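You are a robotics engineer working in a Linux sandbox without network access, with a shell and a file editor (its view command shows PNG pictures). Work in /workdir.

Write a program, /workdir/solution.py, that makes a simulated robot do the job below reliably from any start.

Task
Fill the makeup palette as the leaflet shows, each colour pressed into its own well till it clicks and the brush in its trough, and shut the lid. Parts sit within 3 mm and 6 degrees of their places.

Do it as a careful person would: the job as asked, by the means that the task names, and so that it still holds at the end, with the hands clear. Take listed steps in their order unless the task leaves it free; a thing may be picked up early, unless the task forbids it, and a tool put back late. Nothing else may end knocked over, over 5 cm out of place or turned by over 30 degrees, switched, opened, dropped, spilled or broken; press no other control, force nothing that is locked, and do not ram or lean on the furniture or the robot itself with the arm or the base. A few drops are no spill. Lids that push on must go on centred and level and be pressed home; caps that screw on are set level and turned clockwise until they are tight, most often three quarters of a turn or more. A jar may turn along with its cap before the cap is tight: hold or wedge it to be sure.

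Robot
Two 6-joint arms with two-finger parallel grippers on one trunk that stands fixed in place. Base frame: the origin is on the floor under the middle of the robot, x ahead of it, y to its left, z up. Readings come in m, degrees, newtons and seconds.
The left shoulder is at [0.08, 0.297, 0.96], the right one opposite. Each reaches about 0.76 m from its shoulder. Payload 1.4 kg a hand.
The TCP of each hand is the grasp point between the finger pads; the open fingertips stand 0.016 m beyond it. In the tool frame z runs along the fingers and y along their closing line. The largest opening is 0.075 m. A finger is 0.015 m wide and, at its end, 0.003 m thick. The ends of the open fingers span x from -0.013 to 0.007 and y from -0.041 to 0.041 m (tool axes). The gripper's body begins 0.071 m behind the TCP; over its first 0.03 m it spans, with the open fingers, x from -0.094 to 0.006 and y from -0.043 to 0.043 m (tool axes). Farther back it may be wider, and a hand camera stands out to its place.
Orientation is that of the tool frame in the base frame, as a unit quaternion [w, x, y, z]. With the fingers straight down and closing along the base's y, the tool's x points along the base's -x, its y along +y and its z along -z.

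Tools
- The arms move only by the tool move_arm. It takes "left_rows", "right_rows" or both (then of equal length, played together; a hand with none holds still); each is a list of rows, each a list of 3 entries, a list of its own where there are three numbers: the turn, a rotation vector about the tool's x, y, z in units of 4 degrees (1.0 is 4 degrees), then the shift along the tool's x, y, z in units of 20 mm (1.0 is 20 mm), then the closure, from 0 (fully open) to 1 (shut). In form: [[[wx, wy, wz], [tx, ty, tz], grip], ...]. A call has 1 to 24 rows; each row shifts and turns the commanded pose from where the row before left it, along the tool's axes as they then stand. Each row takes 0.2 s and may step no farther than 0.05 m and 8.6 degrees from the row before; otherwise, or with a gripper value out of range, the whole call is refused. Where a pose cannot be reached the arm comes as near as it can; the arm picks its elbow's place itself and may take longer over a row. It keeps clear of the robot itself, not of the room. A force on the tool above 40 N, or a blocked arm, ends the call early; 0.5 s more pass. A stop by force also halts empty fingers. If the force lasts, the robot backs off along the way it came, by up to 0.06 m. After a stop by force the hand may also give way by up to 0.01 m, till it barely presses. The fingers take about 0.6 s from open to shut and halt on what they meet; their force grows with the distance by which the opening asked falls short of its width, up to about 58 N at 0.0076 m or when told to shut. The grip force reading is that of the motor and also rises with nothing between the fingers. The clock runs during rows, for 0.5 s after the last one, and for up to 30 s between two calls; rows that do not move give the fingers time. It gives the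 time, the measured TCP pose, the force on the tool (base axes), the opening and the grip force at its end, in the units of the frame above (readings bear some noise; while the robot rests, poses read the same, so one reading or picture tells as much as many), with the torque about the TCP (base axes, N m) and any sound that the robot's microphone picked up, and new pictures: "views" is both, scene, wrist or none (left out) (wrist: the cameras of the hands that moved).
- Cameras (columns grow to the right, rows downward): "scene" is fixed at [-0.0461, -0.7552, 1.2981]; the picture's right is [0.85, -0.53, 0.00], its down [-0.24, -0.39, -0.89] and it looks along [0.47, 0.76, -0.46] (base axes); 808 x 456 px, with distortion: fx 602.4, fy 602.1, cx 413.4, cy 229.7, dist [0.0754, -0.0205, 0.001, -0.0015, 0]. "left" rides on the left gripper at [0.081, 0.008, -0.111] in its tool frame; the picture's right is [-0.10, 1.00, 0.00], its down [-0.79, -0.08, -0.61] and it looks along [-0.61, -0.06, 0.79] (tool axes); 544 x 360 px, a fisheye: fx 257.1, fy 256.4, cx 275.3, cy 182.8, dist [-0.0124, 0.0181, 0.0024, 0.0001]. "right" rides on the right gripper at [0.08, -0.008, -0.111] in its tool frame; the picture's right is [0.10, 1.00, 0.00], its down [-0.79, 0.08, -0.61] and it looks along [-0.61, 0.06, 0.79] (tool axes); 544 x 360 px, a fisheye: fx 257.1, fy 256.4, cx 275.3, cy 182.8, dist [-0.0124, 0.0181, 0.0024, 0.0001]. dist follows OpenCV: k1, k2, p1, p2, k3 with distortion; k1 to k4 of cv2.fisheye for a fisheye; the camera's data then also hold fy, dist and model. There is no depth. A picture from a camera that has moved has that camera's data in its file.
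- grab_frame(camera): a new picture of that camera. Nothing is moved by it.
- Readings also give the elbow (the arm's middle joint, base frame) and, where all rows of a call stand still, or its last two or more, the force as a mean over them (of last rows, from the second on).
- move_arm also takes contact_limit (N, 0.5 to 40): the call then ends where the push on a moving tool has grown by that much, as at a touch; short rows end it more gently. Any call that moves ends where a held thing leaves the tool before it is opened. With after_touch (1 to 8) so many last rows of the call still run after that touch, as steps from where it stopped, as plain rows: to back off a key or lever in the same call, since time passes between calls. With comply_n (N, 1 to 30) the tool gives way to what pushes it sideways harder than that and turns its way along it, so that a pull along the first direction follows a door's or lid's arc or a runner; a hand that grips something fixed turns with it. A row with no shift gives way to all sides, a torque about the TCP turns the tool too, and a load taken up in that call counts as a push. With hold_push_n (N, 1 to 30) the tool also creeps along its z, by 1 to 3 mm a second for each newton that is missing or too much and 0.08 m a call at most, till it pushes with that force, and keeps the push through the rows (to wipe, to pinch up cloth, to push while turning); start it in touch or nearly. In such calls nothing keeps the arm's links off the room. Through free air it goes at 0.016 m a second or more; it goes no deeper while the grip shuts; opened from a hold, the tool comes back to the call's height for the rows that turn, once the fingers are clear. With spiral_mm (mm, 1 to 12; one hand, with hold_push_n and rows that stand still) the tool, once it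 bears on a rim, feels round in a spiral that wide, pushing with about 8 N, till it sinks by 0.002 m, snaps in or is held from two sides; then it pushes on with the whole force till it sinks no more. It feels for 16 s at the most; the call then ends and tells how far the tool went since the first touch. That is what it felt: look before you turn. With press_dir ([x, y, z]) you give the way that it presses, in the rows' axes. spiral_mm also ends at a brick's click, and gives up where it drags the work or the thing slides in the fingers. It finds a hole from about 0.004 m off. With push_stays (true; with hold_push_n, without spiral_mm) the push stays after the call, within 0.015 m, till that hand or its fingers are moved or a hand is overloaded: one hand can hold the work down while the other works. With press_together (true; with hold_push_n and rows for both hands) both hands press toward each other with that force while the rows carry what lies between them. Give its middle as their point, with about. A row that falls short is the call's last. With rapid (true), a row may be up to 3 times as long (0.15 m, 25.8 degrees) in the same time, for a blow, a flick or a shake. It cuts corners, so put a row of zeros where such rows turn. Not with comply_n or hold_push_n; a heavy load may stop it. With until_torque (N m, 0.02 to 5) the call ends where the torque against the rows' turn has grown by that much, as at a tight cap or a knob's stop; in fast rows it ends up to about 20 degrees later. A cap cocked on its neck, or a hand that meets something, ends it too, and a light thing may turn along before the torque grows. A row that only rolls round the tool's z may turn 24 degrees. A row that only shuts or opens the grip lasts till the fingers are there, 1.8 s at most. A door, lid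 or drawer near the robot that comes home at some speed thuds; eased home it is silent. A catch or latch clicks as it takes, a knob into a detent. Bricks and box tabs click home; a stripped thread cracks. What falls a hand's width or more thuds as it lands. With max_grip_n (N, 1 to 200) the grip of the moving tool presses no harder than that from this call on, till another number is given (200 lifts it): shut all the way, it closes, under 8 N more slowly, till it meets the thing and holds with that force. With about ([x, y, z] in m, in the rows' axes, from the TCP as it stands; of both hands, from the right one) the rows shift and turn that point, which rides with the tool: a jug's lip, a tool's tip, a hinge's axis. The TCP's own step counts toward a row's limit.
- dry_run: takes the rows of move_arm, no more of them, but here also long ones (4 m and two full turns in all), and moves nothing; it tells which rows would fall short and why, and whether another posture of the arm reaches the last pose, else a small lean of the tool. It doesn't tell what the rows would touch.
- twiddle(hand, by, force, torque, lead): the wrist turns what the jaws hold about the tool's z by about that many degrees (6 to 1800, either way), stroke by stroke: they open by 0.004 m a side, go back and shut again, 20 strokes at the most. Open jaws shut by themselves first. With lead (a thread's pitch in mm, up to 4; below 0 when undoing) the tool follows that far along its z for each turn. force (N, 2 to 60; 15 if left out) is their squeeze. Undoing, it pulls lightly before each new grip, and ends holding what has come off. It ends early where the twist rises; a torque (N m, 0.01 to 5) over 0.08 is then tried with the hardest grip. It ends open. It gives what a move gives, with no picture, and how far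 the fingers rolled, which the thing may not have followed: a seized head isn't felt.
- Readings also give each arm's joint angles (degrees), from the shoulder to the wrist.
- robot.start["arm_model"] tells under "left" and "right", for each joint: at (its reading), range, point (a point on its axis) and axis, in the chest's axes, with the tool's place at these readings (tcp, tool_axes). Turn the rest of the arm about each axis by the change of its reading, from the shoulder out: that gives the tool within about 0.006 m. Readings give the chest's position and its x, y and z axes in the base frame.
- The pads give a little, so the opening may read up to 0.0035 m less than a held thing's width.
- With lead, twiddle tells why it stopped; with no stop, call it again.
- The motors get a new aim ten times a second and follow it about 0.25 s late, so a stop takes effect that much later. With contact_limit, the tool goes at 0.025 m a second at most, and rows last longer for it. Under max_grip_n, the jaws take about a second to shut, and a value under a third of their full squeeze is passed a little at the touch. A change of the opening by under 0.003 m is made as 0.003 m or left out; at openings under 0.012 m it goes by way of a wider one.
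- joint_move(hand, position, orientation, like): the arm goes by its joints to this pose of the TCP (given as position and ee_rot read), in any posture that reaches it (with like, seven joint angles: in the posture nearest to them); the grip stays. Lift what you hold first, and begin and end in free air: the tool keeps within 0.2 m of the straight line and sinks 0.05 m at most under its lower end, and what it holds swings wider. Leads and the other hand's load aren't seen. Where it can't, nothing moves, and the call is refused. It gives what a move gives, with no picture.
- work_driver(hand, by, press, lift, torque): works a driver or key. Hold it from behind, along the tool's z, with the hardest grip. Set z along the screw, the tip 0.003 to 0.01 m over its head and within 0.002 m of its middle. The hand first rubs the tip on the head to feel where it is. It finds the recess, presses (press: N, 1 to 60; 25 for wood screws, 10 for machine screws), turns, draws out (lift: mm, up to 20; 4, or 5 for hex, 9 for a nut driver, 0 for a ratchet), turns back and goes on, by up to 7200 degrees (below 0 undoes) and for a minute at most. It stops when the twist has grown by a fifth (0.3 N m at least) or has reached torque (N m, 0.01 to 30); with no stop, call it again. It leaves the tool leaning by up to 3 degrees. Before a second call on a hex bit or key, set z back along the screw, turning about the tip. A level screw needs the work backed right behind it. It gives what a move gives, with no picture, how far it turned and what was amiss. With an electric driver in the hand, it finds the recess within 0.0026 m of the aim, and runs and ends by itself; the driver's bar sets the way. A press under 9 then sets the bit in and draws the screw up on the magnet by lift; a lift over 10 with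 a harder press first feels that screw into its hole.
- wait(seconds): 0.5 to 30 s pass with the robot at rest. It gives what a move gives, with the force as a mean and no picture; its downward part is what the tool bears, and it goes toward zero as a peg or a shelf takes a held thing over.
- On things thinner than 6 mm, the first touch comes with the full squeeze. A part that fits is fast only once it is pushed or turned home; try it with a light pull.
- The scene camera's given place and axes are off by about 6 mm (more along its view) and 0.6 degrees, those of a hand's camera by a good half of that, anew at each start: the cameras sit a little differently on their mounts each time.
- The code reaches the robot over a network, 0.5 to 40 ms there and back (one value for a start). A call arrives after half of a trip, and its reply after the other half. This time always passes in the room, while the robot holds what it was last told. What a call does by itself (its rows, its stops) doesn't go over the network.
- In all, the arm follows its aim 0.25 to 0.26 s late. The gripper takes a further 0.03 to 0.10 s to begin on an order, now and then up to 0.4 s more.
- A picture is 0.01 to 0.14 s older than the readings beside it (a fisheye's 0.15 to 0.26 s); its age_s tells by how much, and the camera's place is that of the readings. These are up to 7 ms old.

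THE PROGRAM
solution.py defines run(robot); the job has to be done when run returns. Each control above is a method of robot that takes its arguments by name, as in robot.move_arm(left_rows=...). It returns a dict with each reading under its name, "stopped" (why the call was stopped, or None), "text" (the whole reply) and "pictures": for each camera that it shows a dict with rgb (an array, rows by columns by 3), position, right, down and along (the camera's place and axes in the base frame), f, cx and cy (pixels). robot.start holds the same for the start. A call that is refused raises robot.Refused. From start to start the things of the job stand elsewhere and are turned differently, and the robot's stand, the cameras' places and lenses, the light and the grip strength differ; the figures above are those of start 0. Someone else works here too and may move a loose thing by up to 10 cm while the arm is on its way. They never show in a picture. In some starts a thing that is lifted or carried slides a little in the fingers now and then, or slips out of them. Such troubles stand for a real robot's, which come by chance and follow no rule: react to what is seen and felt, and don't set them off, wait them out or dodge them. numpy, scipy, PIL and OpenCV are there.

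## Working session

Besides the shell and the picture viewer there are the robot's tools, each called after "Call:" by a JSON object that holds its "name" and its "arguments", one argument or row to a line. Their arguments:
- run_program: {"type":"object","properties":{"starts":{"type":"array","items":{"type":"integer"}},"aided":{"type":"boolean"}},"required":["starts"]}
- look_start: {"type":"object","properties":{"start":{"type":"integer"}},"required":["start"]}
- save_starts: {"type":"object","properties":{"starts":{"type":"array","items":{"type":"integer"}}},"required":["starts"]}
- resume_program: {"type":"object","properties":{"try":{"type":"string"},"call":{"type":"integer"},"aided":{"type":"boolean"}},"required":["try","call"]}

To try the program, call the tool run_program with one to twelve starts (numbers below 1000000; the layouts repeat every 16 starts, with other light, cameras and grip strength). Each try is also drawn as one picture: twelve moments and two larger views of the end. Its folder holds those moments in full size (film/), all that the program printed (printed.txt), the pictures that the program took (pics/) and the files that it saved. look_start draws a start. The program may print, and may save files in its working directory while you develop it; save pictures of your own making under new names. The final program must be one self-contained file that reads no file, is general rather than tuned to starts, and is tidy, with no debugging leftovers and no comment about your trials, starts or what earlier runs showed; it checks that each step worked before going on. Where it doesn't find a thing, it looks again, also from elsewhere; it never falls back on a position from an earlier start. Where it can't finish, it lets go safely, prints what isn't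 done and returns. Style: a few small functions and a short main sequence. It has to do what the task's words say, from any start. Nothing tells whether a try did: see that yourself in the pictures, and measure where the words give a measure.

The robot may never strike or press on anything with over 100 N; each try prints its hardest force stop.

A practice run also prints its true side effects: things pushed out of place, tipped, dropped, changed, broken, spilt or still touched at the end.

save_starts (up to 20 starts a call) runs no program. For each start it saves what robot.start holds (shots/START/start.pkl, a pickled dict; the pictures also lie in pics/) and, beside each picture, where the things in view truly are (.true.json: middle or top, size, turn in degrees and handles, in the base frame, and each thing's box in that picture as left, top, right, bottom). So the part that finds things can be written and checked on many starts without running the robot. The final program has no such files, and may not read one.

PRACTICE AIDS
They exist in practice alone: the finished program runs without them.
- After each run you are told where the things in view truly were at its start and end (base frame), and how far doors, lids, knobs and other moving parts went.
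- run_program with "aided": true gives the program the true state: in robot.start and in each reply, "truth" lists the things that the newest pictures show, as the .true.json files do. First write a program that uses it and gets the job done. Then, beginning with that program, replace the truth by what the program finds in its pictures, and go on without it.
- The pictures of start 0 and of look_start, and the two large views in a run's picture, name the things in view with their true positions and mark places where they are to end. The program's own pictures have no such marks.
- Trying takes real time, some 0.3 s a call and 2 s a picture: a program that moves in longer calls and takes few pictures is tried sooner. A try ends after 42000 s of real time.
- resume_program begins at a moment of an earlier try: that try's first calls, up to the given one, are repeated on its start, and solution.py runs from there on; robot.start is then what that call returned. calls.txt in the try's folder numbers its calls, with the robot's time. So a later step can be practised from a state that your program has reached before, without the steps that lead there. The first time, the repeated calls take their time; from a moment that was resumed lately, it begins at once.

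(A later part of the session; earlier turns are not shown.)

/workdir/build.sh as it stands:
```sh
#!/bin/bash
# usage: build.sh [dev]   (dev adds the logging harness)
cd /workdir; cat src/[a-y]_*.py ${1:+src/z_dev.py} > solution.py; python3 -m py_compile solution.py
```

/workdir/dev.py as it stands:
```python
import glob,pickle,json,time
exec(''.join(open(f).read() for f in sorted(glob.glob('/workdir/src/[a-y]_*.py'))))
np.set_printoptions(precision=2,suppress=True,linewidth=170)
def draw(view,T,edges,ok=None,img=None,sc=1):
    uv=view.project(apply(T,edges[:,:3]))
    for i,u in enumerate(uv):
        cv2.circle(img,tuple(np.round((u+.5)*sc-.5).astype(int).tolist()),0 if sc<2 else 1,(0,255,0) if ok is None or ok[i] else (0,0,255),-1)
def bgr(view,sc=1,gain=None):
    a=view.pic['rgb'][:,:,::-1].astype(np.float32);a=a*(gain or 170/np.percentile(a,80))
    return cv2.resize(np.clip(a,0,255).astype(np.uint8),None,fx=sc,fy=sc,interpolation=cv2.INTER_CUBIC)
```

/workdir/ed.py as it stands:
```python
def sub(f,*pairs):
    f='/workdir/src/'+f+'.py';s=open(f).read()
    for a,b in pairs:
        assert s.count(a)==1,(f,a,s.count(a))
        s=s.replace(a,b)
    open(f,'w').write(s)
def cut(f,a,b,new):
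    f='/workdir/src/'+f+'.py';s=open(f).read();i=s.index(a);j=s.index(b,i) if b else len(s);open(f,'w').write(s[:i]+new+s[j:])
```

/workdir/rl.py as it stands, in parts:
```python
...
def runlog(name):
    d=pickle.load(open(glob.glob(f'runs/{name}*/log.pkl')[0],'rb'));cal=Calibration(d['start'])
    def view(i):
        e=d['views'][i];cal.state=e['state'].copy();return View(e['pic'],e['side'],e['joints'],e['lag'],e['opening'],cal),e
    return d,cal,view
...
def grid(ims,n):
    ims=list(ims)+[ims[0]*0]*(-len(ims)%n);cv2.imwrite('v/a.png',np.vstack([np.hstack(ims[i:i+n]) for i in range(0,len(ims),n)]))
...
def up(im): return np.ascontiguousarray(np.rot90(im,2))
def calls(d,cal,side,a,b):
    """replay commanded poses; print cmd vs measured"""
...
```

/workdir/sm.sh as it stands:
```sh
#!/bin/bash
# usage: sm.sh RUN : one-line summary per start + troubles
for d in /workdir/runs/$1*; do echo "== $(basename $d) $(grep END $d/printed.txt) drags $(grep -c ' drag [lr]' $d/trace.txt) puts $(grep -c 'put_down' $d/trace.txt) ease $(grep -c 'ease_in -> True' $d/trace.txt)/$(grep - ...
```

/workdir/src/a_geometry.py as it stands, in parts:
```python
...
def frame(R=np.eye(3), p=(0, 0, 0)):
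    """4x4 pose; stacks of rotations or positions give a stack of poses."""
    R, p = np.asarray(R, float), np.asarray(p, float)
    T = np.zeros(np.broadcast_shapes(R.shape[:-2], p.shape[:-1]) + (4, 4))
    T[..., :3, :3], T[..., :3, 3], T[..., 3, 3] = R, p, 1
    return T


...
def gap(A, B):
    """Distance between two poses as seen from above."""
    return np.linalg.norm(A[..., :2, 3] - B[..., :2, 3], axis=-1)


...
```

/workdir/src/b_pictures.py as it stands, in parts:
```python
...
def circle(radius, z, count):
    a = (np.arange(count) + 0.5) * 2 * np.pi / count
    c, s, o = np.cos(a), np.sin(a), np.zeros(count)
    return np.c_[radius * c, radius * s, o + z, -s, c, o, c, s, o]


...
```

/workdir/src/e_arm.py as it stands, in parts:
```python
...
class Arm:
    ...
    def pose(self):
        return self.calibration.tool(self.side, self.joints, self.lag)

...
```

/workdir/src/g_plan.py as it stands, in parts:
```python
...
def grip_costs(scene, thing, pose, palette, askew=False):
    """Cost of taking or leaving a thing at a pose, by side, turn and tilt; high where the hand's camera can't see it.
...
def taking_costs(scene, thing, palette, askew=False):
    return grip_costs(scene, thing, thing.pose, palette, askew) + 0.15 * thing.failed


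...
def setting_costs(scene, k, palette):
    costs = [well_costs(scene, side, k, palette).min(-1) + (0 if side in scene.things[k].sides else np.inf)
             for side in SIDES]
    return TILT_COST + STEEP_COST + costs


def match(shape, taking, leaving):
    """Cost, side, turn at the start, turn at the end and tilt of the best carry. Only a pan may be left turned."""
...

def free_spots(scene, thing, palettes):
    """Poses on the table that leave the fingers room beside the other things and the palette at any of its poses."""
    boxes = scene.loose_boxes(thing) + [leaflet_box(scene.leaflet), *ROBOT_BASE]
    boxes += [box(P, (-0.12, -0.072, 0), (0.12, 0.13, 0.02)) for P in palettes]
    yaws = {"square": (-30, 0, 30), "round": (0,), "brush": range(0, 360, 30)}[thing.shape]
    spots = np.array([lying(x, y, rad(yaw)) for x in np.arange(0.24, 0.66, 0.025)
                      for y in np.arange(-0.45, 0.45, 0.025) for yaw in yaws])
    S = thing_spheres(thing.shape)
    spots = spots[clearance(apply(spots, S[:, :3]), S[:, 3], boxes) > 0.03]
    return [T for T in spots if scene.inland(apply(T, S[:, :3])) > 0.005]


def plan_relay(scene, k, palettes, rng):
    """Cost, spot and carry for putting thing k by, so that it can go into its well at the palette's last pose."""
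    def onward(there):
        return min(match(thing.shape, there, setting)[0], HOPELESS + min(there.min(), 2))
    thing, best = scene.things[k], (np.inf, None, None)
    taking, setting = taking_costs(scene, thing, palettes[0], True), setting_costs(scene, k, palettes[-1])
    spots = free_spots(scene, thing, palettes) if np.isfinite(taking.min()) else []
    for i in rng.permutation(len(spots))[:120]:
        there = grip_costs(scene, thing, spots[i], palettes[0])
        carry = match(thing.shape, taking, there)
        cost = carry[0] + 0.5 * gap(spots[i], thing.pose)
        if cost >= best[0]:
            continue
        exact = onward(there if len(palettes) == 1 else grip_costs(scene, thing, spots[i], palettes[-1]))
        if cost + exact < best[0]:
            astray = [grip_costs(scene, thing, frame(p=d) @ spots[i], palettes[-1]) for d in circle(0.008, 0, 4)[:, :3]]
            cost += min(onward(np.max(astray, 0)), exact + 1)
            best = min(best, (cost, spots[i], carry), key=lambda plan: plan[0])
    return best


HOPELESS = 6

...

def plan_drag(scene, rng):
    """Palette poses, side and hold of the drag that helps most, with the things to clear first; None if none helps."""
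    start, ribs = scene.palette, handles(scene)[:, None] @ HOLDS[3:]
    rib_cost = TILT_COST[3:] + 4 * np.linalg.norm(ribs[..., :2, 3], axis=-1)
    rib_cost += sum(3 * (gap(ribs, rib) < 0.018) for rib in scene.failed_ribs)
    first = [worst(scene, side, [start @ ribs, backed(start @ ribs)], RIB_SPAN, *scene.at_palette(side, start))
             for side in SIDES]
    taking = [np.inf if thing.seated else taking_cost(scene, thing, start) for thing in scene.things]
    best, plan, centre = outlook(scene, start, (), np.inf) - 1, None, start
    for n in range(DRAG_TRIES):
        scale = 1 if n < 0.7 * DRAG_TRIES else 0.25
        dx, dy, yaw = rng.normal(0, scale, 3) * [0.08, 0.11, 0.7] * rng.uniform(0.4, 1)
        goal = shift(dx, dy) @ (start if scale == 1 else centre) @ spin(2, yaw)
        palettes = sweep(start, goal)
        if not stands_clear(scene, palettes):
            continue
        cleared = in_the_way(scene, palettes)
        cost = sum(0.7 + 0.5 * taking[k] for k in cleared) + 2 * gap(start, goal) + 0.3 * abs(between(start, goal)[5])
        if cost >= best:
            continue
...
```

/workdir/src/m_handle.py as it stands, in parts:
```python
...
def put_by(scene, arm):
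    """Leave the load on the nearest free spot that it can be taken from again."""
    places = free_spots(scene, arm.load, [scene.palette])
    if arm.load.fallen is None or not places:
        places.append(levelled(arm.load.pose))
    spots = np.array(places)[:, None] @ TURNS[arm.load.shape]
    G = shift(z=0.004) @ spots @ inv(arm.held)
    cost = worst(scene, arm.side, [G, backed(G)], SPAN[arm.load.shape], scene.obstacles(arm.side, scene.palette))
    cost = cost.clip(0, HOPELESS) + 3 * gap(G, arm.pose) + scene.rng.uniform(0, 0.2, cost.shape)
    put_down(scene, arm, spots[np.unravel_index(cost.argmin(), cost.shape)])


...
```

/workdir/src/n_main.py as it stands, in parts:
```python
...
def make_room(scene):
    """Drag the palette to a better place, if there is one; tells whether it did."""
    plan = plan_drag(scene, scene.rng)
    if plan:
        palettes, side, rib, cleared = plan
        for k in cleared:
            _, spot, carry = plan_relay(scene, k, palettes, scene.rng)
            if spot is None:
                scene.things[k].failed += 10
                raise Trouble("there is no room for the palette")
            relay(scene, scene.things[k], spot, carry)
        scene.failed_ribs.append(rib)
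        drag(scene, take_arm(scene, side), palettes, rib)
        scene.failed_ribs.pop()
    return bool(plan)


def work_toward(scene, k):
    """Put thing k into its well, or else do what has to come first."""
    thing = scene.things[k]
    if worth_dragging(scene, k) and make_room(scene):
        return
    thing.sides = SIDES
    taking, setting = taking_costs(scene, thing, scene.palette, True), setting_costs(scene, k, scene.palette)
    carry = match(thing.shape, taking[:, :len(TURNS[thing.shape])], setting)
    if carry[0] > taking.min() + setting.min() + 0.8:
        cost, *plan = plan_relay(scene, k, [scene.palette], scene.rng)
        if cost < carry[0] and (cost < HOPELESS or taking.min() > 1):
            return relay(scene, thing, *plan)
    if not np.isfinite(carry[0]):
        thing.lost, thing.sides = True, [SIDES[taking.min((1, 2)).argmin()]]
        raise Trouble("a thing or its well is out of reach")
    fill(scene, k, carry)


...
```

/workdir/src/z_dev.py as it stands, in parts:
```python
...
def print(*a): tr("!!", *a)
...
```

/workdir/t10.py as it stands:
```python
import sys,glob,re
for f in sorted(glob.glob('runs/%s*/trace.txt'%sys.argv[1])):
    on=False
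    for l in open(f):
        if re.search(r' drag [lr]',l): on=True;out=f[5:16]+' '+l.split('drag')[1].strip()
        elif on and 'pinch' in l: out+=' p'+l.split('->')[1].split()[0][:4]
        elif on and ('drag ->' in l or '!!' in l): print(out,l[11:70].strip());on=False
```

```bash
cd /workdir && cat > /tmp/e.py <<'E'
from ed import *
cut('g_plan','def plan_relay','HOPELESS = 6','''def plan_relay(scene, k, palettes):
    """Cost, spot and carry for putting thing k by, so that it can go into its well at the palette's last pose.

    It may have to go on by way of up to two more spots."""
    def onward(there):
        return min(match(thing.shape, there, leaving)[0], HOPELESS + min(there.min(), 2))
    thing, best = scene.things[k], (np.inf, None, None)
    taking, leaving = taking_costs(scene, thing, palettes[0], True), setting_costs(scene, k, palettes[-1])
    spots = scene.rng.permutation(free_spots(scene, thing, palettes) if np.isfinite(taking.min()) else [])[:120]
    later = [grip_costs(scene, thing, spot, palettes[-1]) for spot in spots]
    for _ in range(2):
        leaving = np.min([leaving] + [there[:, :leaving.shape[1]] + 1 + onward(there) for there in later], 0)
    for spot, there in sorted(zip(spots, later), key=lambda pair: onward(pair[1])):
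        exact, way = onward(there), 0.5 * gap(spot, thing.pose)
        if taking.min() + exact + way >= best[0]:
            continue
        carry = match(thing.shape, taking, there if len(palettes) == 1 else grip_costs(scene, thing, spot, palettes[0]))
        if carry[0] + exact + way < best[0]:
            astray = [grip_costs(scene, thing, frame(p=d) @ spot, palettes[-1]) for d in circle(0.008, 0, 4)[:, :3]]
            cost = carry[0] + min(onward(np.max(astray, 0)), exact + 1) + way
            best = min(best, (cost, spot, carry), key=lambda plan: plan[0])
    return best


''')
sub('g_plan',('def plan_drag(scene, rng):','def plan_drag(scene):'),
('dx, dy, yaw = rng.normal(0, scale, 3) * [0.08, 0.11, 0.7] * rng.uniform(0.4, 1)','dx, dy, yaw = scene.rng.normal(0, scale, 3) * [0.08, 0.11, 0.7] * scene.rng.uniform(0.4, 1)'))
sub('n_main',('plan_drag(scene, scene.rng)','plan_drag(scene)'),('palettes, scene.rng)','palettes)'),('[scene.palette], scene.rng)','[scene.palette])'))
E
python /tmp/e.py && python lint.py; export OMP_NUM_THREADS=1 OPENBLAS_NUM_THREADS=1; (python t1.py 5 21 37 53 0 1 2 3 4 6 7 8 > /tmp/a.txt 2>&1 &  python t1.py 69 85 101 117 9 10 11 12 13 14 15 > /tmp/b.txt 2>&1; wait); cat /tmp/a.txt /tmp/b.txt
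```

```text
unused: {'well_rim', 'hold'}
unused attrs: {'edges'}
long lines: [] lines 2194
5 DRAGr(0.59,-0.13,9)t44/1.7 r0 R39:1.1 r1 R39:1.1 r2 R39:1.7 R33:1.0 r4 R26:0.3 r5 R26:0.3 r6 R26:0.3 r7 R33:0.6 r11 DRAGr(0.54,-0.13,-42)t12/0.4 R26:0.2 R12:0.0 R12:0.0 R26:0.2 r12 r12 R26:0.2 lid 0.3 33s
21 r10 DRAGr(0.54,-0.16,-31)t44/2.1 L26:0.6 L33:0.9 r2 R39:1.0 r3 R44:1.9 L26:0.3 R33:0.6 r6 R26:0.3 r7 R26:0.3 R12:0.0 R12:0.0 r10 R26:0.2 R33:0.7 r12 r12 R33:0.5 lid 0.3 17s
37 r11 DRAGr(0.53,-0.13,-35)t44/2.2 L19:0.9 L26:0.7 L39:1.3 R33:0.6 L19:0.2 L33:0.5 r6 R26:0.3 r7 R26:0.5 R12:0.0 R12:0.0 R-5:1.2 r11 R26:0.2 r12 r12 R26:0.2 lid 0.2 15s
53 DRAGr(0.58,-0.14,10)t44/1.9 r0 R39:1.0 r1 R39:1.1 r2 R39:1.6 r3 R33:1.2 r4 r4 R33:0.7 r5 R33:0.7 r6 R33:0.9 R33:0.8 r10 DRAGr(0.55,-0.11,-42)t12/0.2 R19:0.3 R12:0.0 R26:0.3 R12:0.0 r12 r12 R26:0.2 lid 0.3 36s
0 L26:0.3 L26:0.2 L26:0.2 L26:0.3 L12:0.0 L12:0.0 L12:0.2 L19:0.1 DRAGl(0.45,0.12,-73)t12/0.4 L12:0.0 R26:0.2 R19:0.1 R19:0.0 R19:0.0 lid 0.3 9s
1 L26:0.2 r1 L26:0.2 L26:0.2 R26:0.3 L26:0.4 L19:0.3 L19:0.0 L26:0.2 R12:0.0 R12:0.0 R5:0.4 r11 R12:0.0 R12:0.0 lid 0.3 2s
2 L26:0.2 L26:0.2 R26:0.2 L33:0.8 L12:0.0 L19:0.0 L19:0.1 L26:0.3 r10 DRAGl(0.40,0.01,-70)t12/0.0 R12:0.0 R12:0.0 L12:0.0 R12:0.0 R12:0.0 lid 0.2 14s
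3 r0 R12:0.5 r1 R12:0.5 R19:0.5 R19:0.5 R26:0.2 R26:0.2 R12:0.0 R12:0.0 R19:0.1 R12:0.0 R12:0.0 R12:0.0 DRAGl(0.38,-0.00,174)t12/0.1 R5:0.4 lid 0.2 8s
4 R26:0.2 L26:0.2 L26:0.3 r3 R26:0.2 L12:0.1 L12:0.0 L5:0.2 r7 R12:0.0 R12:0.0 R12:0.0 R12:0.0 R12:0.0 DRAGr(0.37,0.00,-71)t12/0.0 R19:0.7 lid 0.2 7s
6 L26:0.2 L33:0.5 r2 R26:0.2 R26:0.2 L19:0.0 L26:0.2 R19:0.1 R26:0.3 DRAGl(0.46,-0.04,-67)t12/0.0 R26:0.2 r9 R19:0.0 R12:0.0 R12:0.0 R12:0.2 lid 0.4 15s
7 r0 R39:1.0 R33:0.7 R33:0.5 r3 R26:0.2 R33:0.5 R26:0.2 R19:0.0 r7 R19:0.0 DRAGr(0.53,-0.16,-47)t12/0.2 R12:0.0 R12:0.0 R26:0.2 r11 R12:0.0 r12 R19:0.1 lid 0.5 15s
8 L33:0.5 L39:1.0 r2 R26:0.2 R33:0.5 L19:0.1 L26:0.3 R26:0.2 R12:0.0 DRAGr(0.44,-0.04,-117)t12/0.0 R19:0.0 R12:0.0 R12:0.0 R12:0.0 R26:0.2 lid 0.2 20s
69 DRAGr(0.55,-0.11,-37)t44/3.2 L19:0.5 r1 L33:0.9 L39:1.4 r3 R39:1.1 L19:0.2 L33:0.5 R33:0.6 r7 R26:0.3 R12:0.0 R12:0.0 R26:0.4 R19:0.0 r12 R33:0.7 lid 0.3 15s
85 DRAGr(0.58,-0.14,8)t44/1.7 r0 R39:1.0 r1 R39:1.0 r2 R39:1.5 R33:1.0 r4 R26:0.3 r5 R26:0.2 r6 R26:0.3 r7 R26:0.5 r9 DRAGr(0.56,-0.12,-38)t12/0.1 R19:0.1 R26:0.3 R12:0.0 R19:0.0 r12 r12 R33:0.5 lid 0.3 35s
101 r8 DRAGr(0.55,-0.16,-26)t44/2.0 L26:0.6 L33:0.9 R39:1.2 r3 r3 R39:1.0 L26:0.5 R33:0.6 r6 R26:0.2 r7 R33:0.6 L33:0.5 R12:0.0 R12:0.0 R39:1.3 r12 r12 R39:0.9 lid 0.3 20s
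117 r9 !there is no ro DRAGr(0.56,-0.12,-38)t44/3.1 L26:0.6 R33:0.6 r2 R26:0.3 r3 R33:0.5 L26:0.2 L33:0.6 r6 R26:0.4 r7 R26:0.3 R19:0.1 L33:0.6 R12:0.0 R19:0.0 r12:2.8 R33:2.3 lid 0.3 32s
9 R-5:1.0 R33:1.2 R26:0.8 R26:0.6 r4 R12:0.0 R12:0.0 R12:0.0 R12:0.0 R-5:0.9 R5:0.2 R12:0.0 DRAGr(0.40,-0.13,175)t12/0.2 R12:0.2 R5:0.3 lid 0.2 6s
10 r0 R12:0.5 R19:0.5 R12:0.5 L26:0.3 R-5:1.0 r5 R12:0.0 L26:0.2 R12:0.0 r10 DRAGr(0.32,-0.05,-113)t5/0.0 R-5:0.5 R12:0.1 R12:0.0 R12:0.0 R5:0.3 lid 0.2 8s
11 L26:0.2 R26:0.2 R26:0.4 R26:0.2 L12:0.0 L19:0.1 L26:0.3 R12:0.1 R12:0.0 DRAGr(0.38,-0.09,-99)t12/0.0 R39:1.2 R12:0.0 R12:0.0 R12:0.0 lid 0.2 10s
12 L26:0.2 L26:0.5 R26:0.2 L33:0.7 L12:0.0 L12:0.0 L19:0.1 r9 DRAGr(0.47,-0.12,-46)t12/0.0 r7 R12:0.0 R12:0.0 R19:0.0 DRAGr(0.46,-0.03,-44)t12/0.0 R39:1.5 R19:0.0 r12 R12:0.3 lid 0.2 18s
13 r11 DRAGr(0.44,-0.03,-172)t26/0.0 L39:1.0 L26:0.4 L26:0.2 L26:0.2 R26:0.2 L19:0.6 L19:0.0 L12:0.0 R26:0.2 L19:0.1 R12:0.0 L12:0.0 R5:0.1 lid 0.2 10s
14 r10 r11:2.7 DRAGr(0.53,-0.19,-121)t19/0.0 R33:0.5 R26:0.2 R26:0.2 R33:0.5 R26:0.2 r5 R12:0.0 r6 R12:0.0 R26:0.2 R19:0.0 R12:0.0 R19:0.1 R26:0.2 R5:0.2 lid 0.6 10s
15 r6 r12:2.5 DRAGl(0.47,-0.03,-145)t19/0.0 L33:0.5 L26:0.4 L26:0.2 L26:0.2 L26:0.2 L19:0.1 L19:0.0 R12:0.0 L19:0.0 L12:0.0 DRAGr(0.42,0.03,-141)t12/0.0 r10 R12:0.0 R12:0.0 R12:0.1 lid 0.2 26s
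```

```bash
cd /workdir && ./build.sh dev
```

```text
(no output)
```

Call:
{"name": "run_program", "arguments": {
  "starts": [117,133,149,165],
  "aided": true
}}

```text
start 117: the program ran to its end; ended at 1869 s after 1230 calls; force stops 0; side effects: none; picture: runs/032_start117/film.png
truly, at the start (base frame, m): makeup palette middle [0.638, -0.053, 0.746], turned 71.0 degrees; palette brush middle [0.676, -0.26, 0.746], turned -151.0 degrees; eye shadow pan middle [0.518, 0.138, 0.746], turned -134.0 degrees; eye shadow pan middle [0.49, 0.279, 0.746], turned -163.0 degrees; eye shadow pan middle [0.622, 0.38, 0.746], turned 137.0 degrees; eye shadow pan middle [0.448, 0.123, 0.746], turned -91.0 degrees; eye shadow pan middle [0.567, 0.258, 0.746], turned -109.0 degrees; eye shadow pan middle [0.521, 0.443, 0.746], turned -137.0 degrees; eye shadow pan middle [0.437, 0.366, 0.746], turned -155.0 degrees; eye shadow pan middle [0.573, 0.313, 0.746], turned -87.0 degrees; blush pan middle [0.464, 0.035, 0.746], turned -19.0 degrees; blush pan middle [0.411, -0.157, 0.746], turned 63.0 degrees; blush pan middle [0.539, -0.354, 0.746], turned -25.0 degrees; blush pan middle [0.483, -0.268, 0.746], turned 171.0 degrees; palette lid middle [0.525, -0.015, 0.814], turned to 118.0 degrees (shut 0.0, open 118.0)
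truly, at the end (base frame, m): makeup palette middle [0.544, -0.158, 0.746], turned -35.0 degrees; palette brush middle [0.621, -0.211, 0.752], turned 54.0 degrees; eye shadow pan middle [0.495, -0.068, 0.753], turned -125.0 degrees; eye shadow pan middle [0.533, -0.095, 0.753], turned 144.0 degrees; eye shadow pan middle [0.57, -0.121, 0.753], turned 145.0 degrees; eye shadow pan middle [0.608, -0.148, 0.753], turned -35.0 degrees; eye shadow pan middle [0.47, -0.104, 0.753], turned 145.0 degrees; eye shadow pan middle [0.507, -0.131, 0.753], turned 145.0 degrees; eye shadow pan middle [0.545, -0.157, 0.753], turned 145.0 degrees; eye shadow pan middle [0.582, -0.184, 0.753], turned -125.0 degrees; blush pan middle [0.444, -0.141, 0.752], turned 57.0 degrees; blush pan middle [0.481, -0.167, 0.752], turned 73.0 degrees; blush pan middle [0.519, -0.194, 0.752], turned 33.0 degrees; blush pan middle [0.556, -0.221, 0.752], turned 142.0 degrees; door lever middle [0.239, 0.622, 1.021], turned to -0.0 degrees (shut 0.0, open 40.0); palette lid middle [0.544, -0.159, 0.762], turned to -0.0 degrees (shut 0.0, open 118.0)
truly, parts that move: palette lid turns from 0 (shut) to 118 (open) degrees: 118 at the start, -0 to 118 on the way, -0 at the end; door lever turns from 0 (shut) to 40 (open) degrees: -0 at the start, -0 to -0 on the way, -0 at the end; door turns from 0 (shut) to 100 (open) degrees: 0 at the start, 0 to 0 on the way, 0 at the end
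END t 1868.5 calls 1230 empty [] lid 0

start 133: the program ran to its end; ended at 1666 s after 1180 calls; force stops 0; side effects: none; picture: runs/032_start133/film.png
truly, at the start (base frame, m): makeup palette middle [0.638, -0.053, 0.746], turned 71.0 degrees; palette brush middle [0.676, -0.26, 0.746], turned -151.0 degrees; eye shadow pan middle [0.518, 0.138, 0.746], turned -134.0 degrees; eye shadow pan middle [0.49, 0.279, 0.746], turned -163.0 degrees; eye shadow pan middle [0.622, 0.38, 0.746], turned 137.0 degrees; eye shadow pan middle [0.448, 0.123, 0.746], turned -91.0 degrees; eye shadow pan middle [0.567, 0.258, 0.746], turned -109.0 degrees; eye shadow pan middle [0.521, 0.443, 0.746], turned -137.0 degrees; eye shadow pan middle [0.437, 0.366, 0.746], turned -155.0 degrees; eye shadow pan middle [0.573, 0.313, 0.746], turned -87.0 degrees; blush pan middle [0.464, 0.035, 0.746], turned -19.0 degrees; blush pan middle [0.411, -0.157, 0.746], turned 63.0 degrees; blush pan middle [0.539, -0.354, 0.746], turned -25.0 degrees; blush pan middle [0.483, -0.268, 0.746], turned 171.0 degrees; door lever middle [0.239, 0.622, 1.021], turned to -0.0 degrees (shut 0.0, open 40.0); palette lid middle [0.525, -0.015, 0.814], turned to 118.0 degrees (shut 0.0, open 118.0)
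truly, at the end (base frame, m): makeup palette middle [0.54, -0.122, 0.746], turned -41.0 degrees; palette brush middle [0.612, -0.184, 0.752], turned 49.0 degrees; eye shadow pan middle [0.501, -0.027, 0.753], turned -131.0 degrees; eye shadow pan middle [0.535, -0.058, 0.753], turned -132.0 degrees; eye shadow pan middle [0.57, -0.088, 0.753], turned 139.0 degrees; eye shadow pan middle [0.604, -0.118, 0.753], turned -131.0 degrees; eye shadow pan middle [0.472, -0.06, 0.753], turned 139.0 degrees; eye shadow pan middle [0.506, -0.091, 0.753], turned 139.0 degrees; eye shadow pan middle [0.541, -0.121, 0.753], turned 49.0 degrees; eye shadow pan middle [0.576, -0.151, 0.753], turned -131.0 degrees; blush pan middle [0.442, -0.094, 0.752], turned 34.0 degrees; blush pan middle [0.477, -0.125, 0.752], turned 87.0 degrees; blush pan middle [0.511, -0.155, 0.752], turned 92.0 degrees; blush pan middle [0.546, -0.185, 0.752], turned -164.0 degrees; palette lid middle [0.54, -0.122, 0.762], turned to -0.0 degrees (shut 0.0, open 118.0); door middle [-0.05, 0.622, 0.999], turned to -0.0 degrees (shut 0.0, open 100.0)
truly, parts that move: door lever turns from 0 (shut) to 40 (open) degrees: -0 at the start, -0 to -0 on the way, -0 at the end; palette lid turns from 0 (shut) to 118 (open) degrees: 118 at the start, -0 to 118 on the way, -0 at the end; door turns from 0 (shut) to 100 (open) degrees: -0 at the start, -0 to -0 on the way, -0 at the end
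END t 1665.5 calls 1180 empty [] lid 0

start 149: the program ran to its end; ended at 1392 s after 982 calls; force stops 0; side effects: none; picture: runs/032_start149/film.png
truly, at the start (base frame, m): makeup palette middle [0.638, -0.053, 0.746], turned 71.0 degrees; palette brush middle [0.676, -0.26, 0.746], turned -151.0 degrees; eye shadow pan middle [0.518, 0.138, 0.746], turned -134.0 degrees; eye shadow pan middle [0.49, 0.279, 0.746], turned -163.0 degrees; eye shadow pan middle [0.622, 0.38, 0.746], turned 137.0 degrees; eye shadow pan middle [0.448, 0.123, 0.746], turned -91.0 degrees; eye shadow pan middle [0.567, 0.258, 0.746], turned -109.0 degrees; eye shadow pan middle [0.521, 0.443, 0.746], turned -137.0 degrees; eye shadow pan middle [0.437, 0.366, 0.746], turned -155.0 degrees; eye shadow pan middle [0.573, 0.313, 0.746], turned -87.0 degrees; blush pan middle [0.464, 0.035, 0.746], turned -19.0 degrees; blush pan middle [0.411, -0.157, 0.746], turned 63.0 degrees; blush pan middle [0.539, -0.354, 0.746], turned -25.0 degrees; blush pan middle [0.483, -0.268, 0.746], turned 171.0 degrees; door lever middle [0.239, 0.622, 1.021], turned to -0.0 degrees (shut 0.0, open 40.0); palette lid middle [0.525, -0.015, 0.814], turned to 118.0 degrees (shut 0.0, open 118.0)
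truly, at the end (base frame, m): makeup palette middle [0.549, -0.081, 0.746], turned -32.0 degrees; palette brush middle [0.628, -0.132, 0.752], turned 57.0 degrees; eye shadow pan middle [0.495, 0.006, 0.753], turned -122.0 degrees; eye shadow pan middle [0.534, -0.018, 0.753], turned 148.0 degrees; eye shadow pan middle [0.573, -0.043, 0.753], turned 58.0 degrees; eye shadow pan middle [0.612, -0.067, 0.753], turned -32.0 degrees; eye shadow pan middle [0.472, -0.031, 0.753], turned -122.0 degrees; eye shadow pan middle [0.511, -0.055, 0.753], turned 148.0 degrees; eye shadow pan middle [0.55, -0.08, 0.753], turned -122.0 degrees; eye shadow pan middle [0.589, -0.104, 0.753], turned -32.0 degrees; blush pan middle [0.448, -0.069, 0.752], turned 13.0 degrees; blush pan middle [0.487, -0.093, 0.752], turned 126.0 degrees; blush pan middle [0.526, -0.118, 0.752], turned -8.0 degrees; blush pan middle [0.565, -0.142, 0.752], turned 160.0 degrees; door middle [-0.05, 0.622, 0.999], turned to 0.0 degrees (shut 0.0, open 100.0); palette lid middle [0.549, -0.081, 0.762], turned to -0.0 degrees (shut 0.0, open 118.0)
truly, parts that move: door lever turns from 0 (shut) to 40 (open) degrees: -0 at the start, -0 to -0 on the way, -0 at the end; palette lid turns from 0 (shut) to 118 (open) degrees: 118 at the start, 0 to 118 on the way, -0 at the end; door turns from 0 (shut) to 100 (open) degrees: 0 at the start, 0 to 0 on the way, 0 at the end
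END t 1392.5 calls 982 empty [] lid 0

start 165: the program ran to its end; ended at 1524 s after 1082 calls; force stops 0; side effects: none; picture: runs/032_start165/film.png
truly, at the start (base frame, m): makeup palette middle [0.638, -0.053, 0.746], turned 71.0 degrees; palette brush middle [0.676, -0.26, 0.746], turned -151.0 degrees; eye shadow pan middle [0.518, 0.138, 0.746], turned -134.0 degrees; eye shadow pan middle [0.49, 0.279, 0.746], turned -163.0 degrees; eye shadow pan middle [0.622, 0.38, 0.746], turned 137.0 degrees; eye shadow pan middle [0.448, 0.123, 0.746], turned -91.0 degrees; eye shadow pan middle [0.567, 0.258, 0.746], turned -109.0 degrees; eye shadow pan middle [0.521, 0.443, 0.746], turned -137.0 degrees; eye shadow pan middle [0.437, 0.366, 0.746], turned -155.0 degrees; eye shadow pan middle [0.573, 0.313, 0.746], turned -87.0 degrees; blush pan middle [0.464, 0.035, 0.746], turned -19.0 degrees; blush pan middle [0.411, -0.157, 0.746], turned 63.0 degrees; blush pan middle [0.539, -0.354, 0.746], turned -25.0 degrees; blush pan middle [0.483, -0.268, 0.746], turned 171.0 degrees; palette lid middle [0.525, -0.015, 0.814], turned to 118.0 degrees (shut 0.0, open 118.0); palette leaflet middle [0.767, 0.348, 0.873], turned -91.0 degrees
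truly, at the end (base frame, m): makeup palette middle [0.524, -0.148, 0.746], turned -45.0 degrees; palette brush middle [0.592, -0.214, 0.752], turned 45.0 degrees; eye shadow pan middle [0.491, -0.052, 0.753], turned -134.0 degrees; eye shadow pan middle [0.523, -0.084, 0.753], turned -135.0 degrees; eye shadow pan middle [0.556, -0.116, 0.753], turned 135.0 degrees; eye shadow pan middle [0.589, -0.149, 0.753], turned -135.0 degrees; eye shadow pan middle [0.46, -0.083, 0.753], turned 46.0 degrees; eye shadow pan middle [0.492, -0.115, 0.753], turned 135.0 degrees; eye shadow pan middle [0.525, -0.148, 0.753], turned 136.0 degrees; eye shadow pan middle [0.558, -0.18, 0.753], turned 135.0 degrees; blush pan middle [0.428, -0.115, 0.752], turned 26.0 degrees; blush pan middle [0.461, -0.147, 0.752], turned -143.0 degrees; blush pan middle [0.493, -0.18, 0.752], turned 20.0 degrees; blush pan middle [0.526, -0.212, 0.752], turned 170.0 degrees; door lever middle [0.239, 0.622, 1.021], turned to -0.0 degrees (shut 0.0, open 40.0); palette lid middle [0.524, -0.149, 0.762], turned to -0.0 degrees (shut 0.0, open 118.0)
truly, parts that move: palette lid turns from 0 (shut) to 118 (open) degrees: 118 at the start, -0 to 118 on the way, -0 at the end; door turns from 0 (shut) to 100 (open) degrees: 0 at the start, 0 to 0 on the way, 0 at the end; door lever turns from 0 (shut) to 40 (open) degrees: -0 at the start, -0 to -0 on the way, -0 at the end
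END t 1524.3 calls 1082 empty [] lid 0
```

```bash
cd /workdir; ./sm.sh 032 100 14; python t10.py 032 | cut -c1-170
```

```text
== 032_start117 END t 1868.5 calls 1230 empty [] lid 0 drags 3 puts 10 ease 13/25
 109.2  61 !! Trouble: stopped in row 5 (right hand): the held thing left the tool; the commanded po
 179.7  91 !! Trouble: the thing has moved
 218.6  99 !! Trouble: the thing has moved
 259.2 109 !! Trouble: the thing has moved
 297.6 117 !! Trouble: the thing has moved
 334.0 125 !! Trouble: the thing has moved
 373.9 133 !! Trouble: the thing has moved
 464.3 179 !! Trouble: stopped in row 4 (right hand): the held thing left the tool; the commanded po
 596.3 283 !! Trouble: the thing doesn't go into its well
 785.9 440 !! Trouble: the thing doesn't go into its well
 885.5 520 !! Trouble: left hand out of reach, approached as far as the arm can
1868.5 1230 !! The palette is filled and shut.
== 032_start133 END t 1665.5 calls 1180 empty [] lid 0 drags 3 puts 13 ease 13/20
  71.8  28 !! Trouble: the thing has moved
 110.4  45 !! Trouble: stopped in row 4 (right hand): the held thing left the tool; the commanded po
 216.1 106 !! Trouble: the palette has moved
 524.0 326 !! Trouble: the fingers are at the wrong height
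1430.6 1016 !! Trouble: the thing doesn't go into its well
1665.5 1180 !! The palette is filled and shut.
== 032_start149 END t 1392.5 calls 982 empty [] lid 0 drags 2 puts 7 ease 13/16
  76.8  31 !! Trouble: the thing has moved
 139.5  64 !! Trouble: stopped in row 2 (right hand): the held thing left the tool; the commanded po
 341.8 193 !! Trouble: the palette has moved
 489.4 301 !! Trouble: the fingers are at the wrong height
 989.4 680 !! Trouble: stopped in row 2 (right hand): the held thing left the tool; the commanded po
1392.5 982 !! The palette is filled and shut.
== 032_start165 END t 1524.3 calls 1082 empty [] lid 0 drags 3 puts 13 ease 13/13
 131.3  70 !! Trouble: stopped in row 4 (right hand): the held thing left the tool; the commanded po
 291.3 176 !! Trouble: the fingers are at the wrong height
1075.0 752 !! Trouble: the fingers are at the wrong height
1151.6 811 !! Trouble: the palette has moved
1524.3 1082 !! The palette is filled and shut.
032_start11 right (0.645,-0.055,71) (0.577,-0.147,2) p14.2 p14.5 p14.8 p14.8 p15.4 p16.5 !! Trouble: stopped in row 5 (right hand): the held thing l
032_start11 right (0.589,-0.126,29) (0.543,-0.126,-43) p17.7 !! Trouble: stopped in row 4 (right hand): the held thing l
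032_start11 right (0.548,-0.106,-12) (0.548,-0.157,-40) p17.7 drag -> (0.552,-0.156,-35)
032_start13 right (0.642,-0.052,72) (0.561,-0.128,-48) p14.2 p14.6 !! Trouble: stopped in row 4 (right hand): the held thing l
032_start13 right (0.628,-0.067,54) (0.577,-0.147,5) p14.6 p14.8 p14.9 p14.8 p14.8 !! Trouble: the palette has moved
032_start13 right (0.571,-0.148,16) (0.544,-0.127,-46) p17.6 drag -> (0.548,-0.117,-40)
032_start14 right (0.644,-0.056,72) (0.536,-0.160,-36) p14.3 p14.5 p14.7 p15.4 !! Trouble: stopped in row 2 (right hand): the held thing l
032_start14 right (0.614,-0.096,46) (0.566,-0.102,-42) p17.2 drag -> (0.567,-0.087,-30)
032_start16 right (0.642,-0.054,71) (0.534,-0.157,-36) p14.3 p14.5 !! Trouble: stopped in row 4 (right hand): the held thing l
032_start16 right (0.604,-0.083,49) (0.539,-0.145,5) p15.3 p14.5 p14.7 p14.7 p14.7 drag -> (0.541,-0.147,14)
032_start16 right (0.535,-0.148,13) (0.536,-0.155,-51) p17.6 drag -> (0.534,-0.151,-45)
```

```bash
cd /workdir && awk '$1>135 && $1<300' runs/032_start117/trace.txt | cut -c1-150 | grep -vE 'settle|look ->' | tail -32; echo; awk '$1>955 && $1<1060' runs/032_start149/trace.txt | cut -c1-210 | grep -vE 'settle|look ->|route'
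```

```text
 212.5  97  route -> left 3 [ 407.2 -148.7  813.9] yaw -22 tilt -26
 218.6  99  notice -> []
 218.6  99  refit -> False
 218.6  99 !! Trouble: the thing has moved
 218.6  99 look_at
 218.6  99  route -> left 3 [ 240.  300. 1000.] yaw 0 tilt 0
 227.5 102  route -> right 2 [ 374.2 -146.1  867.4] yaw -28 tilt -13
 230.8 104  check_palette -> True surprise 3.48 [6. 2. 1.]
 230.8 104 notice -> [0, 8, 9, 11, 12]
 230.8 104 plan_drag -> ('(0.538,-0.129,-44)', 'right', [9]) cpu 16
 230.8 104 plan_relay -> 1.42
 230.8 104 route -> right 2 [ 240. -300. 1000.] yaw 0 tilt 0
 250.6 105 pick_up 9 (0.417,-0.154,0) 0
 251.3 106  route -> left 3 [ 402.5 -153.9  813.3] yaw 0 tilt -33
 259.2 109  notice -> []
 259.2 109  refit -> False
 259.2 109 !! Trouble: the thing has moved
 259.2 109 look_at
 259.2 109  route -> left 3 [ 240.  300. 1000.] yaw 0 tilt 0
 265.5 111  route -> right 2 [ 299.1 -237.3  860.7] yaw -58 tilt -7
 268.9 113  check_palette -> True surprise 1.28 [6.8 2.2 1. ]
 268.9 113 notice -> [9, 12]
 268.9 113 plan_drag -> ('(0.539,-0.126,-44)', 'right', [9]) cpu 18
 268.9 113 plan_relay -> 1.43
 268.9 113 route -> right 2 [ 240. -300. 1000.] yaw 0 tilt 0
 290.9 114 pick_up 9 (0.418,-0.154,0) 15
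 291.6 115  route -> left 3 [ 407.  -149.3  813.9] yaw -22 tilt -26
 297.6 117  notice -> []
 297.6 117  refit -> False
 297.6 117 !! Trouble: the thing has moved
 297.6 117 look_at
 297.6 117  route -> left 3 [ 240.  300. 1000.] yaw 0 tilt 0

 962.5 658  touch -> 4.00 err [ 3.  -1.1  2.2] F 4.20
 968.4 664  ** None snap
 969.9 665  press -> True max F 27.20
 971.2 666 fill 8 1.39 right 39.00
 971.2 666  pick_up 8 (0.477,0.057,0) 0
 976.7 669   notice -> [8]
 976.7 669   refit -> True
 983.0 674   touch -> 4.00 err [0.4 1.8 3.9] F 5.40
 983.0 674   feel -> True 12.27
 983.7 675   refit -> True
 989.4 680   ** stopped in row 2 (right hand): the held thing left the tool; the commanded pose is now the measured one None
 989.4 680 !! Trouble: stopped in row 2 (right hand): the held thing left the tool; the commanded pose is now the measured one
 992.5 683 look_at
1001.0 687  check_palette -> True surprise 12.15 [8.1 1.4 0.1]
1001.0 687 notice -> [8, 9]
1001.0 687 plan_relay -> 2.21
1005.9 688 pick_up 8 (0.485,0.050,-0) 15
1011.9 691  notice -> []
1011.9 691  refit -> True
1018.3 696  touch -> 7.00 err [1.4 4.3 0.4] F 5.10
1018.3 696  feel -> True 0.01
1019.0 697  refit -> True
1024.3 702 pick_up -> 28.40 [-0.   0.  14.6]
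1024.3 702 put_down (0.465,-0.175,-23)
1028.4 704  check_load -> True x,y,z [ 0.8 -0.2 14. ] tilt 0.66 err vs palette [-0.6 -0.4  0.2] true tilt 1
1032.4 708  touch -> 7.00 err [ 2.7  1.1 -0.7] F 6.30
1032.4 708  feel -> True 0.45
1036.2 712 fill 8 0.00 right 12.00
1036.2 712  pick_up 8 (0.468,-0.174,-22) 3
1040.7 715   notice -> [8, 11, 12]
1040.7 715   refit -> True
1045.9 719   touch -> 4.00 err [-0.3  1.2  0.8] F 4.60
1045.9 719   feel -> True 0.53
1046.7 720   refit -> True
1051.2 724  pick_up -> 28.60 [-2.1  0.  12.2]
1051.2 724  set_in 8
1053.5 726   check_load -> True x,y,z [-2.9 -0.1 11.5] tilt 0.51 err vs palette [-1.6  0.1  1.5] true tilt 0
1053.5 726   check_palette -> True surprise 8.31 [7.3 1.8 0.3]
1057.0 729   touch -> 4.00 err [-0.5  1.   0.8] F 4.30
1057.0 729   ease_in (-1, 1)
```

```bash
cd /workdir && for s in 117 133 149; do grep -E ' fill |ease_in|Trouble: (the thing doesn|left)' runs/032_start$s/trace.txt | cut -c12-120 | awk '/fill/{h=$0} /ease_in \(/{w=$0} /ease_in -> False/{print h,w,$0} /Trouble/{print}' | tr -s ' '; echo; done
```

```text
fill 0 0.76 left 26.00 ease_in (-1, -1) ease_in -> False [ 1.1 -1.9 -0. -0.1 -0.1 -0.3] F 7.00
fill 0 0.76 left 26.00 ease_in (1, 1) ease_in -> False [11.1 1.7 3.1 -0.2 -1. 0.4] F 7.90
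fill 0 0.76 left 26.00 ease_in (-1, -1) ease_in -> False [ 6.3 1.1 -0.2 0.4 -1.1 0.2] F 6.10
fill 0 0.76 left 26.00 ease_in (1, 1) ease_in -> False [-2. 1. -0. -0.2 1.5 -0.2] F 7.50
!! Trouble: the thing doesn't go into its well
fill 0 0.50 left 19.00 ease_in (-1, -1) ease_in -> False [ 0.1 -1.3 3. 0.8 0.6 -0.1] F 6.00
fill 1 0.69 left 26.00 ease_in (-1, -1) ease_in -> False [ 0.8 -3. 2.9 0.8 0. -0.7] F 6.60
fill 1 0.69 left 26.00 ease_in (-1, -1) ease_in -> False [-3.1 -2.6 -1.6 0.5 0.9 -0.7] F 8.10
fill 1 0.69 left 26.00 ease_in (-1, -1) ease_in -> False [ 3.3 -3.8 4.3 0.5 -0.7 -0.4] F 6.60
fill 1 0.69 left 26.00 ease_in (-1, -1) ease_in -> False [ 0.9 -3.5 -1. 0.4 -0.1 -0.5] F 6.70
!! Trouble: the thing doesn't go into its well
fill 1 0.66 left 26.00 ease_in (-1, -1) ease_in -> False [ 1. -3.3 -0.9 0.7 0.1 -0.4] F 6.00
fill 1 0.66 left 26.00 ease_in (-1, -1) ease_in -> False [ 1.4 -4.1 0.5 0.2 -0. -0.5] F 9.40
fill 1 0.66 left 26.00 ease_in (-1, -1) ease_in -> False [ 6.4 -3.2 3.4 0.8 -1.1 -0.1] F 7.70
!! Trouble: left hand out of reach, approached as far as the arm can

fill 2 1.10 right 33.00 ease_in (-1, -1) ease_in -> False [-0.2 1.2 -1.5 0.2 0.1 0. ] F 9.80
fill 3 1.14 right 33.00 ease_in (-1, -1) ease_in -> False [-1.7 -2.3 -0.4 0.3 0.4 -0. ] F 9.30
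fill 10 0.00 right 12.00 ease_in (-1, 1) ease_in -> False [-2.3 2. -0.6 -0.2 0.7 0. ] F 8.00
fill 11 0.00 right 12.00 ease_in (-1, 1) ease_in -> False [-4.2 1.4 0.5 -0.2 1.2 0.1] F 6.80
fill 11 0.00 right 12.00 ease_in (-1, -1) ease_in -> False [ 2.1 1.6 3.1 0.5 -0.8 0.1] F 7.20
fill 11 0.00 right 12.00 ease_in (-1, 1) ease_in -> False [ 1.1 -0.3 2.7 -0.7 -0. 0.3] F 8.00
fill 11 0.00 right 12.00 ease_in (-1, -1) ease_in -> False [-3. -1.1 -0.2 -0.2 0.6 -0.2] F 7.90
 !! Trouble: the thing doesn't go into its well

fill 1 0.68 left 26.00 ease_in (-1, -1) ease_in -> False [-3.6 -1.5 -1.2 0. 0.4 -0.3] F 7.40
fill 2 1.34 left 39.00 ease_in (-1, -1) ease_in -> False [-3.4 -1.5 -1.7 0. 0.2 -0.3] F 7.70
fill 2 1.34 left 39.00 ease_in (-1, -1) ease_in -> False [-3. -1.3 -1.7 0.1 0.4 -0.5] F 8.10
```

```bash
cd /workdir && export OMP_NUM_THREADS=1 OPENBLAS_NUM_THREADS=1; awk '$1>175 && $1<300' runs/032_start117/trace.txt | grep 'look ->' | tr -s ' ' | tr '\n' ';'; echo; awk '$1>500 && $1<790' runs/032_start117/trace.txt | cut -c8-150 | grep -E 'check_|touch|ease_in ->|pick_up ->' | tr -s ' '
```

```text
 179.7 91 look -> #21 left; 189.7 95 look -> #22 right; 218.6 99 look -> #23 left; 230.8 104 look -> #24 right; 259.2 109 look -> #25 left; 268.9 113 look -> #26 right; 297.6 117 look -> #27 left;
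214 touch -> 4.00 err [0.6 4.1 1.5] F 6.20
221 pick_up -> 27.00 [-2.3 0. 11.3]
223 check_load -> True x,y,z [-2.6 0. 8. ] tilt 0.89 err vs palette [-0.2 -0.3 6. ] true tilt 1
223 check_palette -> True surprise 8.63 [ 6.8 -0.6 0.1]
227 touch -> 7.00 err [10.4 -0.4 3.3] F 7.20
232 touch -> 1.00 err [6.8 0.4 2.1] F 2.40
235 ease_in -> False [ 1.1 -1.9 -0. -0.1 -0.1 -0.3] F 7.00
239 check_load -> True x,y,z [-2. 0. 7.6] tilt 0.79 err vs palette [-4.5 -2.9 5.1] true tilt 1
239 check_palette -> True surprise 5.42 [ 6.8 -0.9 0.2]
243 touch -> 7.00 err [5.4 1.6 0.2] F 6.60
248 touch -> 1.00 err [ 7.3 -0.2 4.8] F 4.10
250 ease_in -> False [11.1 1.7 3.1 -0.2 -1. 0.4] F 7.90
254 check_load -> True x,y,z [-1.8 0.1 7.5] tilt 1.10 err vs palette [-3.9 -2.4 4.9] true tilt 1
254 check_palette -> True surprise 3.13 [ 6.8 -1.3 0.3]
258 touch -> 7.00 err [ 9.5 -0.6 3.2] F 6.60
264 touch -> 4.00 err [ 6.2 -0.4 -0.8] F 2.40
266 ease_in -> False [ 6.3 1.1 -0.2 0.4 -1.1 0.2] F 6.10
270 check_load -> True x,y,z [-1.8 0.1 7.4] tilt 1.02 err vs palette [-3.2 -1.1 4.1] true tilt 1
270 check_palette -> True surprise 1.27 [ 6.8 -1.6 0.3]
274 touch -> 7.00 err [6. 1.9 0.5] F 7.90
279 touch -> 1.00 err [2.4 2.4 0.1] F 1.00
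281 ease_in -> False [-2. 1. -0. -0.2 1.5 -0.2] F 7.50
287 check_load -> True x,y,z [-3. 0.1 8.3] tilt 1.11 err vs palette [ 1.2 1.8 -0.9] true tilt 1
291 touch -> 7.00 err [6.4 2.1 0.4] F 4.70
303 touch -> 7.00 err [ 0.2 5. -0.4] F 5.00
311 pick_up -> 27.00 [-0.4 0. 13.9]
314 check_load -> True x,y,z [ 1.8 0.1 13.3] tilt 2.46 err vs palette [-4.7 0.4 1.9] true tilt 2
314 check_palette -> True surprise 4.49 [ 5.7 -0.8 0.1]
317 touch -> 4.00 err [ 6.3 2.4 -2.8] F 2.70
322 touch -> 1.00 err [5.5 0.6 3.3] F 2.40
324 ease_in -> False [ 0.1 -1.3 3. 0.8 0.6 -0.1] F 6.00
328 check_load -> True x,y,z [ 2.1 0.1 12.9] tilt 0.82 err vs palette [-2.9 0.5 3.1] true tilt 1
328 check_palette -> True surprise 1.58 [ 5.6 -0.5 0.3]
331 touch -> 4.00 err [9.1 0.5 1.7] F 2.90
336 touch -> 1.00 err [6.6 0.6 1.3] F 0.90
338 ease_in -> True [-3.2 -0.9 -5.4 0.8 1.2 -0.1] F 4.10
349 touch -> 7.00 err [ 7.9 -1.2 3.2] F 4.60
354 touch -> 4.00 err [6.7 0. 3.8] F 4.50
367 touch -> 4.00 err [ 0.4 -2. 0.1] F 5.40
373 pick_up -> 27.30 [ 0.7 0. 11.9]
375 check_load -> True x,y,z [ 2.3 0.1 11.6] tilt 1.21 err vs palette [-3.3 1.8 1.2] true tilt 1
375 check_palette -> True surprise 5.37 [4.6 0.9 0.5]
378 touch -> 4.00 err [ 5.9 2.3 -3.2] F 0.20
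383 touch -> 1.00 err [7.3 0.4 3.9] F 1.90
385 ease_in -> False [ 0.8 -3. 2.9 0.8 0. -0.7] F 6.60
389 check_load -> True x,y,z [ 2.1 0.3 11.6] tilt 1.29 err vs palette [-1.3 0.6 2.1] true tilt 1
389 check_palette -> True surprise 2.90 [4.2 2.7 0.7]
393 touch -> 7.00 err [ 6.4 1.4 -3.7] F 1.80
398 touch -> 1.00 err [5.5 1.1 3.3] F 1.50
402 ease_in -> False [-3.1 -2.6 -1.6 0.5 0.9 -0.7] F 8.10
406 check_load -> True x,y,z [ 1.9 0.4 11.6] tilt 0.99 err vs palette [-0. -1.2 1.7] true tilt 1
406 check_palette -> True surprise 0.76 [3.1 2.5 0.6]
412 touch -> 13.00 err [ 6.6 0.6 -3.9] F 4.50
418 touch -> 4.00 err [ 6.6 -1.7 3.4] F 2.60
420 ease_in -> False [ 3.3 -3.8 4.3 0.5 -0.7 -0.4] F 6.60
424 check_load -> True x,y,z [ 2. 0.3 11.2] tilt 1.67 err vs palette [-0.7 -1.2 2.5] true tilt 1
424 check_palette -> True surprise 0.60 [3.1 2.6 0.6]
429 touch -> 10.00 err [12.3 -2.1 0.3] F 3.00
435 touch -> 4.00 err [ 5.4 1.4 -0.9] F 3.00
438 ease_in -> False [ 0.9 -3.5 -1. 0.4 -0.1 -0.5] F 6.70
```

```bash
cd /workdir && export OMP_NUM_THREADS=1 OPENBLAS_NUM_THREADS=1; grep -n 'look ->' runs/032_start117/trace.txt | awk '$3>=370 && $3<=430 || $2>=370 && $2<=430' | tr -s ' ' | tr '\n' ';' ; cat > /tmp/q.py <<'E'
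from rl import *
d,cal,view=runlog('032_start117')
ids=[23,25,27]+[i for i,e in enumerate(d['views']) if e['call'] in (375,389,406)]
print(ids);grid([up(bgr(view(i)[0])) for i in ids],3)
calls(d,cal,'left',375,386)
E
python /tmp/q.py
```

```text
144: 373.9 133 look -> #31 left;151: 383.9 137 look -> #32 right;158: 405.2 140 look -> #33 right;164: 411.0 145 look -> #34 right;170: 425.7 151 look -> #35 right;319: 712.3 375 look -> #60 left;328: 727.9 389 look -> #61 left;337: 746.4 406 look -> #62 left;346: 767.0 424 look -> #63 left;[23, 25, 27, 60, 61, 62]
375 3 p [508.5  -55.66 776.78] cmd-meas [-1.51 -3.21  3.97] dq [-0.31 -1.14  1.5  -1.05 -0.01  0.36] F [10.1 -8.9 -2. ] op 27.0
376 2 p [508.22 -58.38 772.23] cmd-meas [-1.26 -0.58 -0.37] dq [-0.13 -0.49  1.1  -0.75  0.06  0.17] F [12.  -8.5 -2. ] op 27.0
377 2 p [508.37 -58.51 771.56] cmd-meas [-1.43 -0.51 -2.67] dq [-0.11 -0.23  1.08 -0.9  -0.07  0.01] F [ 4.9 -2.9  0.2] op 27.0
378 2 p [511.75 -62.36 790.39] cmd-meas [ 0.85  3.95 -4.31] dq [ 0.21 -0.39  1.76 -1.23  0.46 -0.11] F [-6.1  4.3  0.5] op 27.0
379 4 p [515.64 -55.74 776.96] cmd-meas [0.08 0.76 6.44] dq [-0.17 -1.21  1.33 -0.79  0.8  -0.44] F [ 1.1 -1.9 -1.1] op 27.0
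380 2 p [515.71 -55.49 777.21] cmd-meas [-2.24  0.64  3.46] dq [-0.28 -1.31  2.08 -1.21  0.66  0.17] F [  9.3 -11.3  -1.9] op 27.0
381 1 p [515.96 -55.37 776.49] cmd-meas [-0.29 -0.06  3.21] dq [-0.23 -0.68  0.95 -0.74  0.78  0.02] F [-3.   3.4 -0.3] op 27.0
382 2 p [518.43 -58.36 778.7 ] cmd-meas [-2.57  2.49 -6.94] dq [-0.19  0.31  1.06 -0.81  0.71  0.1 ] F [-0.2 -0.2  1.9] op 27.0
383 5 p [506.06 -65.42 775.83] cmd-meas [ -9.72  -2.71 -11.  ] dq [-0.68  0.06  2.02 -1.23 -0.81  0.33] F [-0.3  3.3  2.5] op 27.0
384 8 p [511.41 -61.71 776.05] cmd-meas [ -4.76  10.29 -27.39] dq [ 0.59  1.69  2.36 -1.67 -0.36  0.23] F [ 0.3 -1.4  6.6] op 27.0
385 1 p [510.88 -64.5  777.02] cmd-meas [ -0.47   4.15 -12.04] dq [ 0.2   1.54 -0.56  0.09  0.23 -0.22] F [-12.7  12.1   2.7] op 27.0
```

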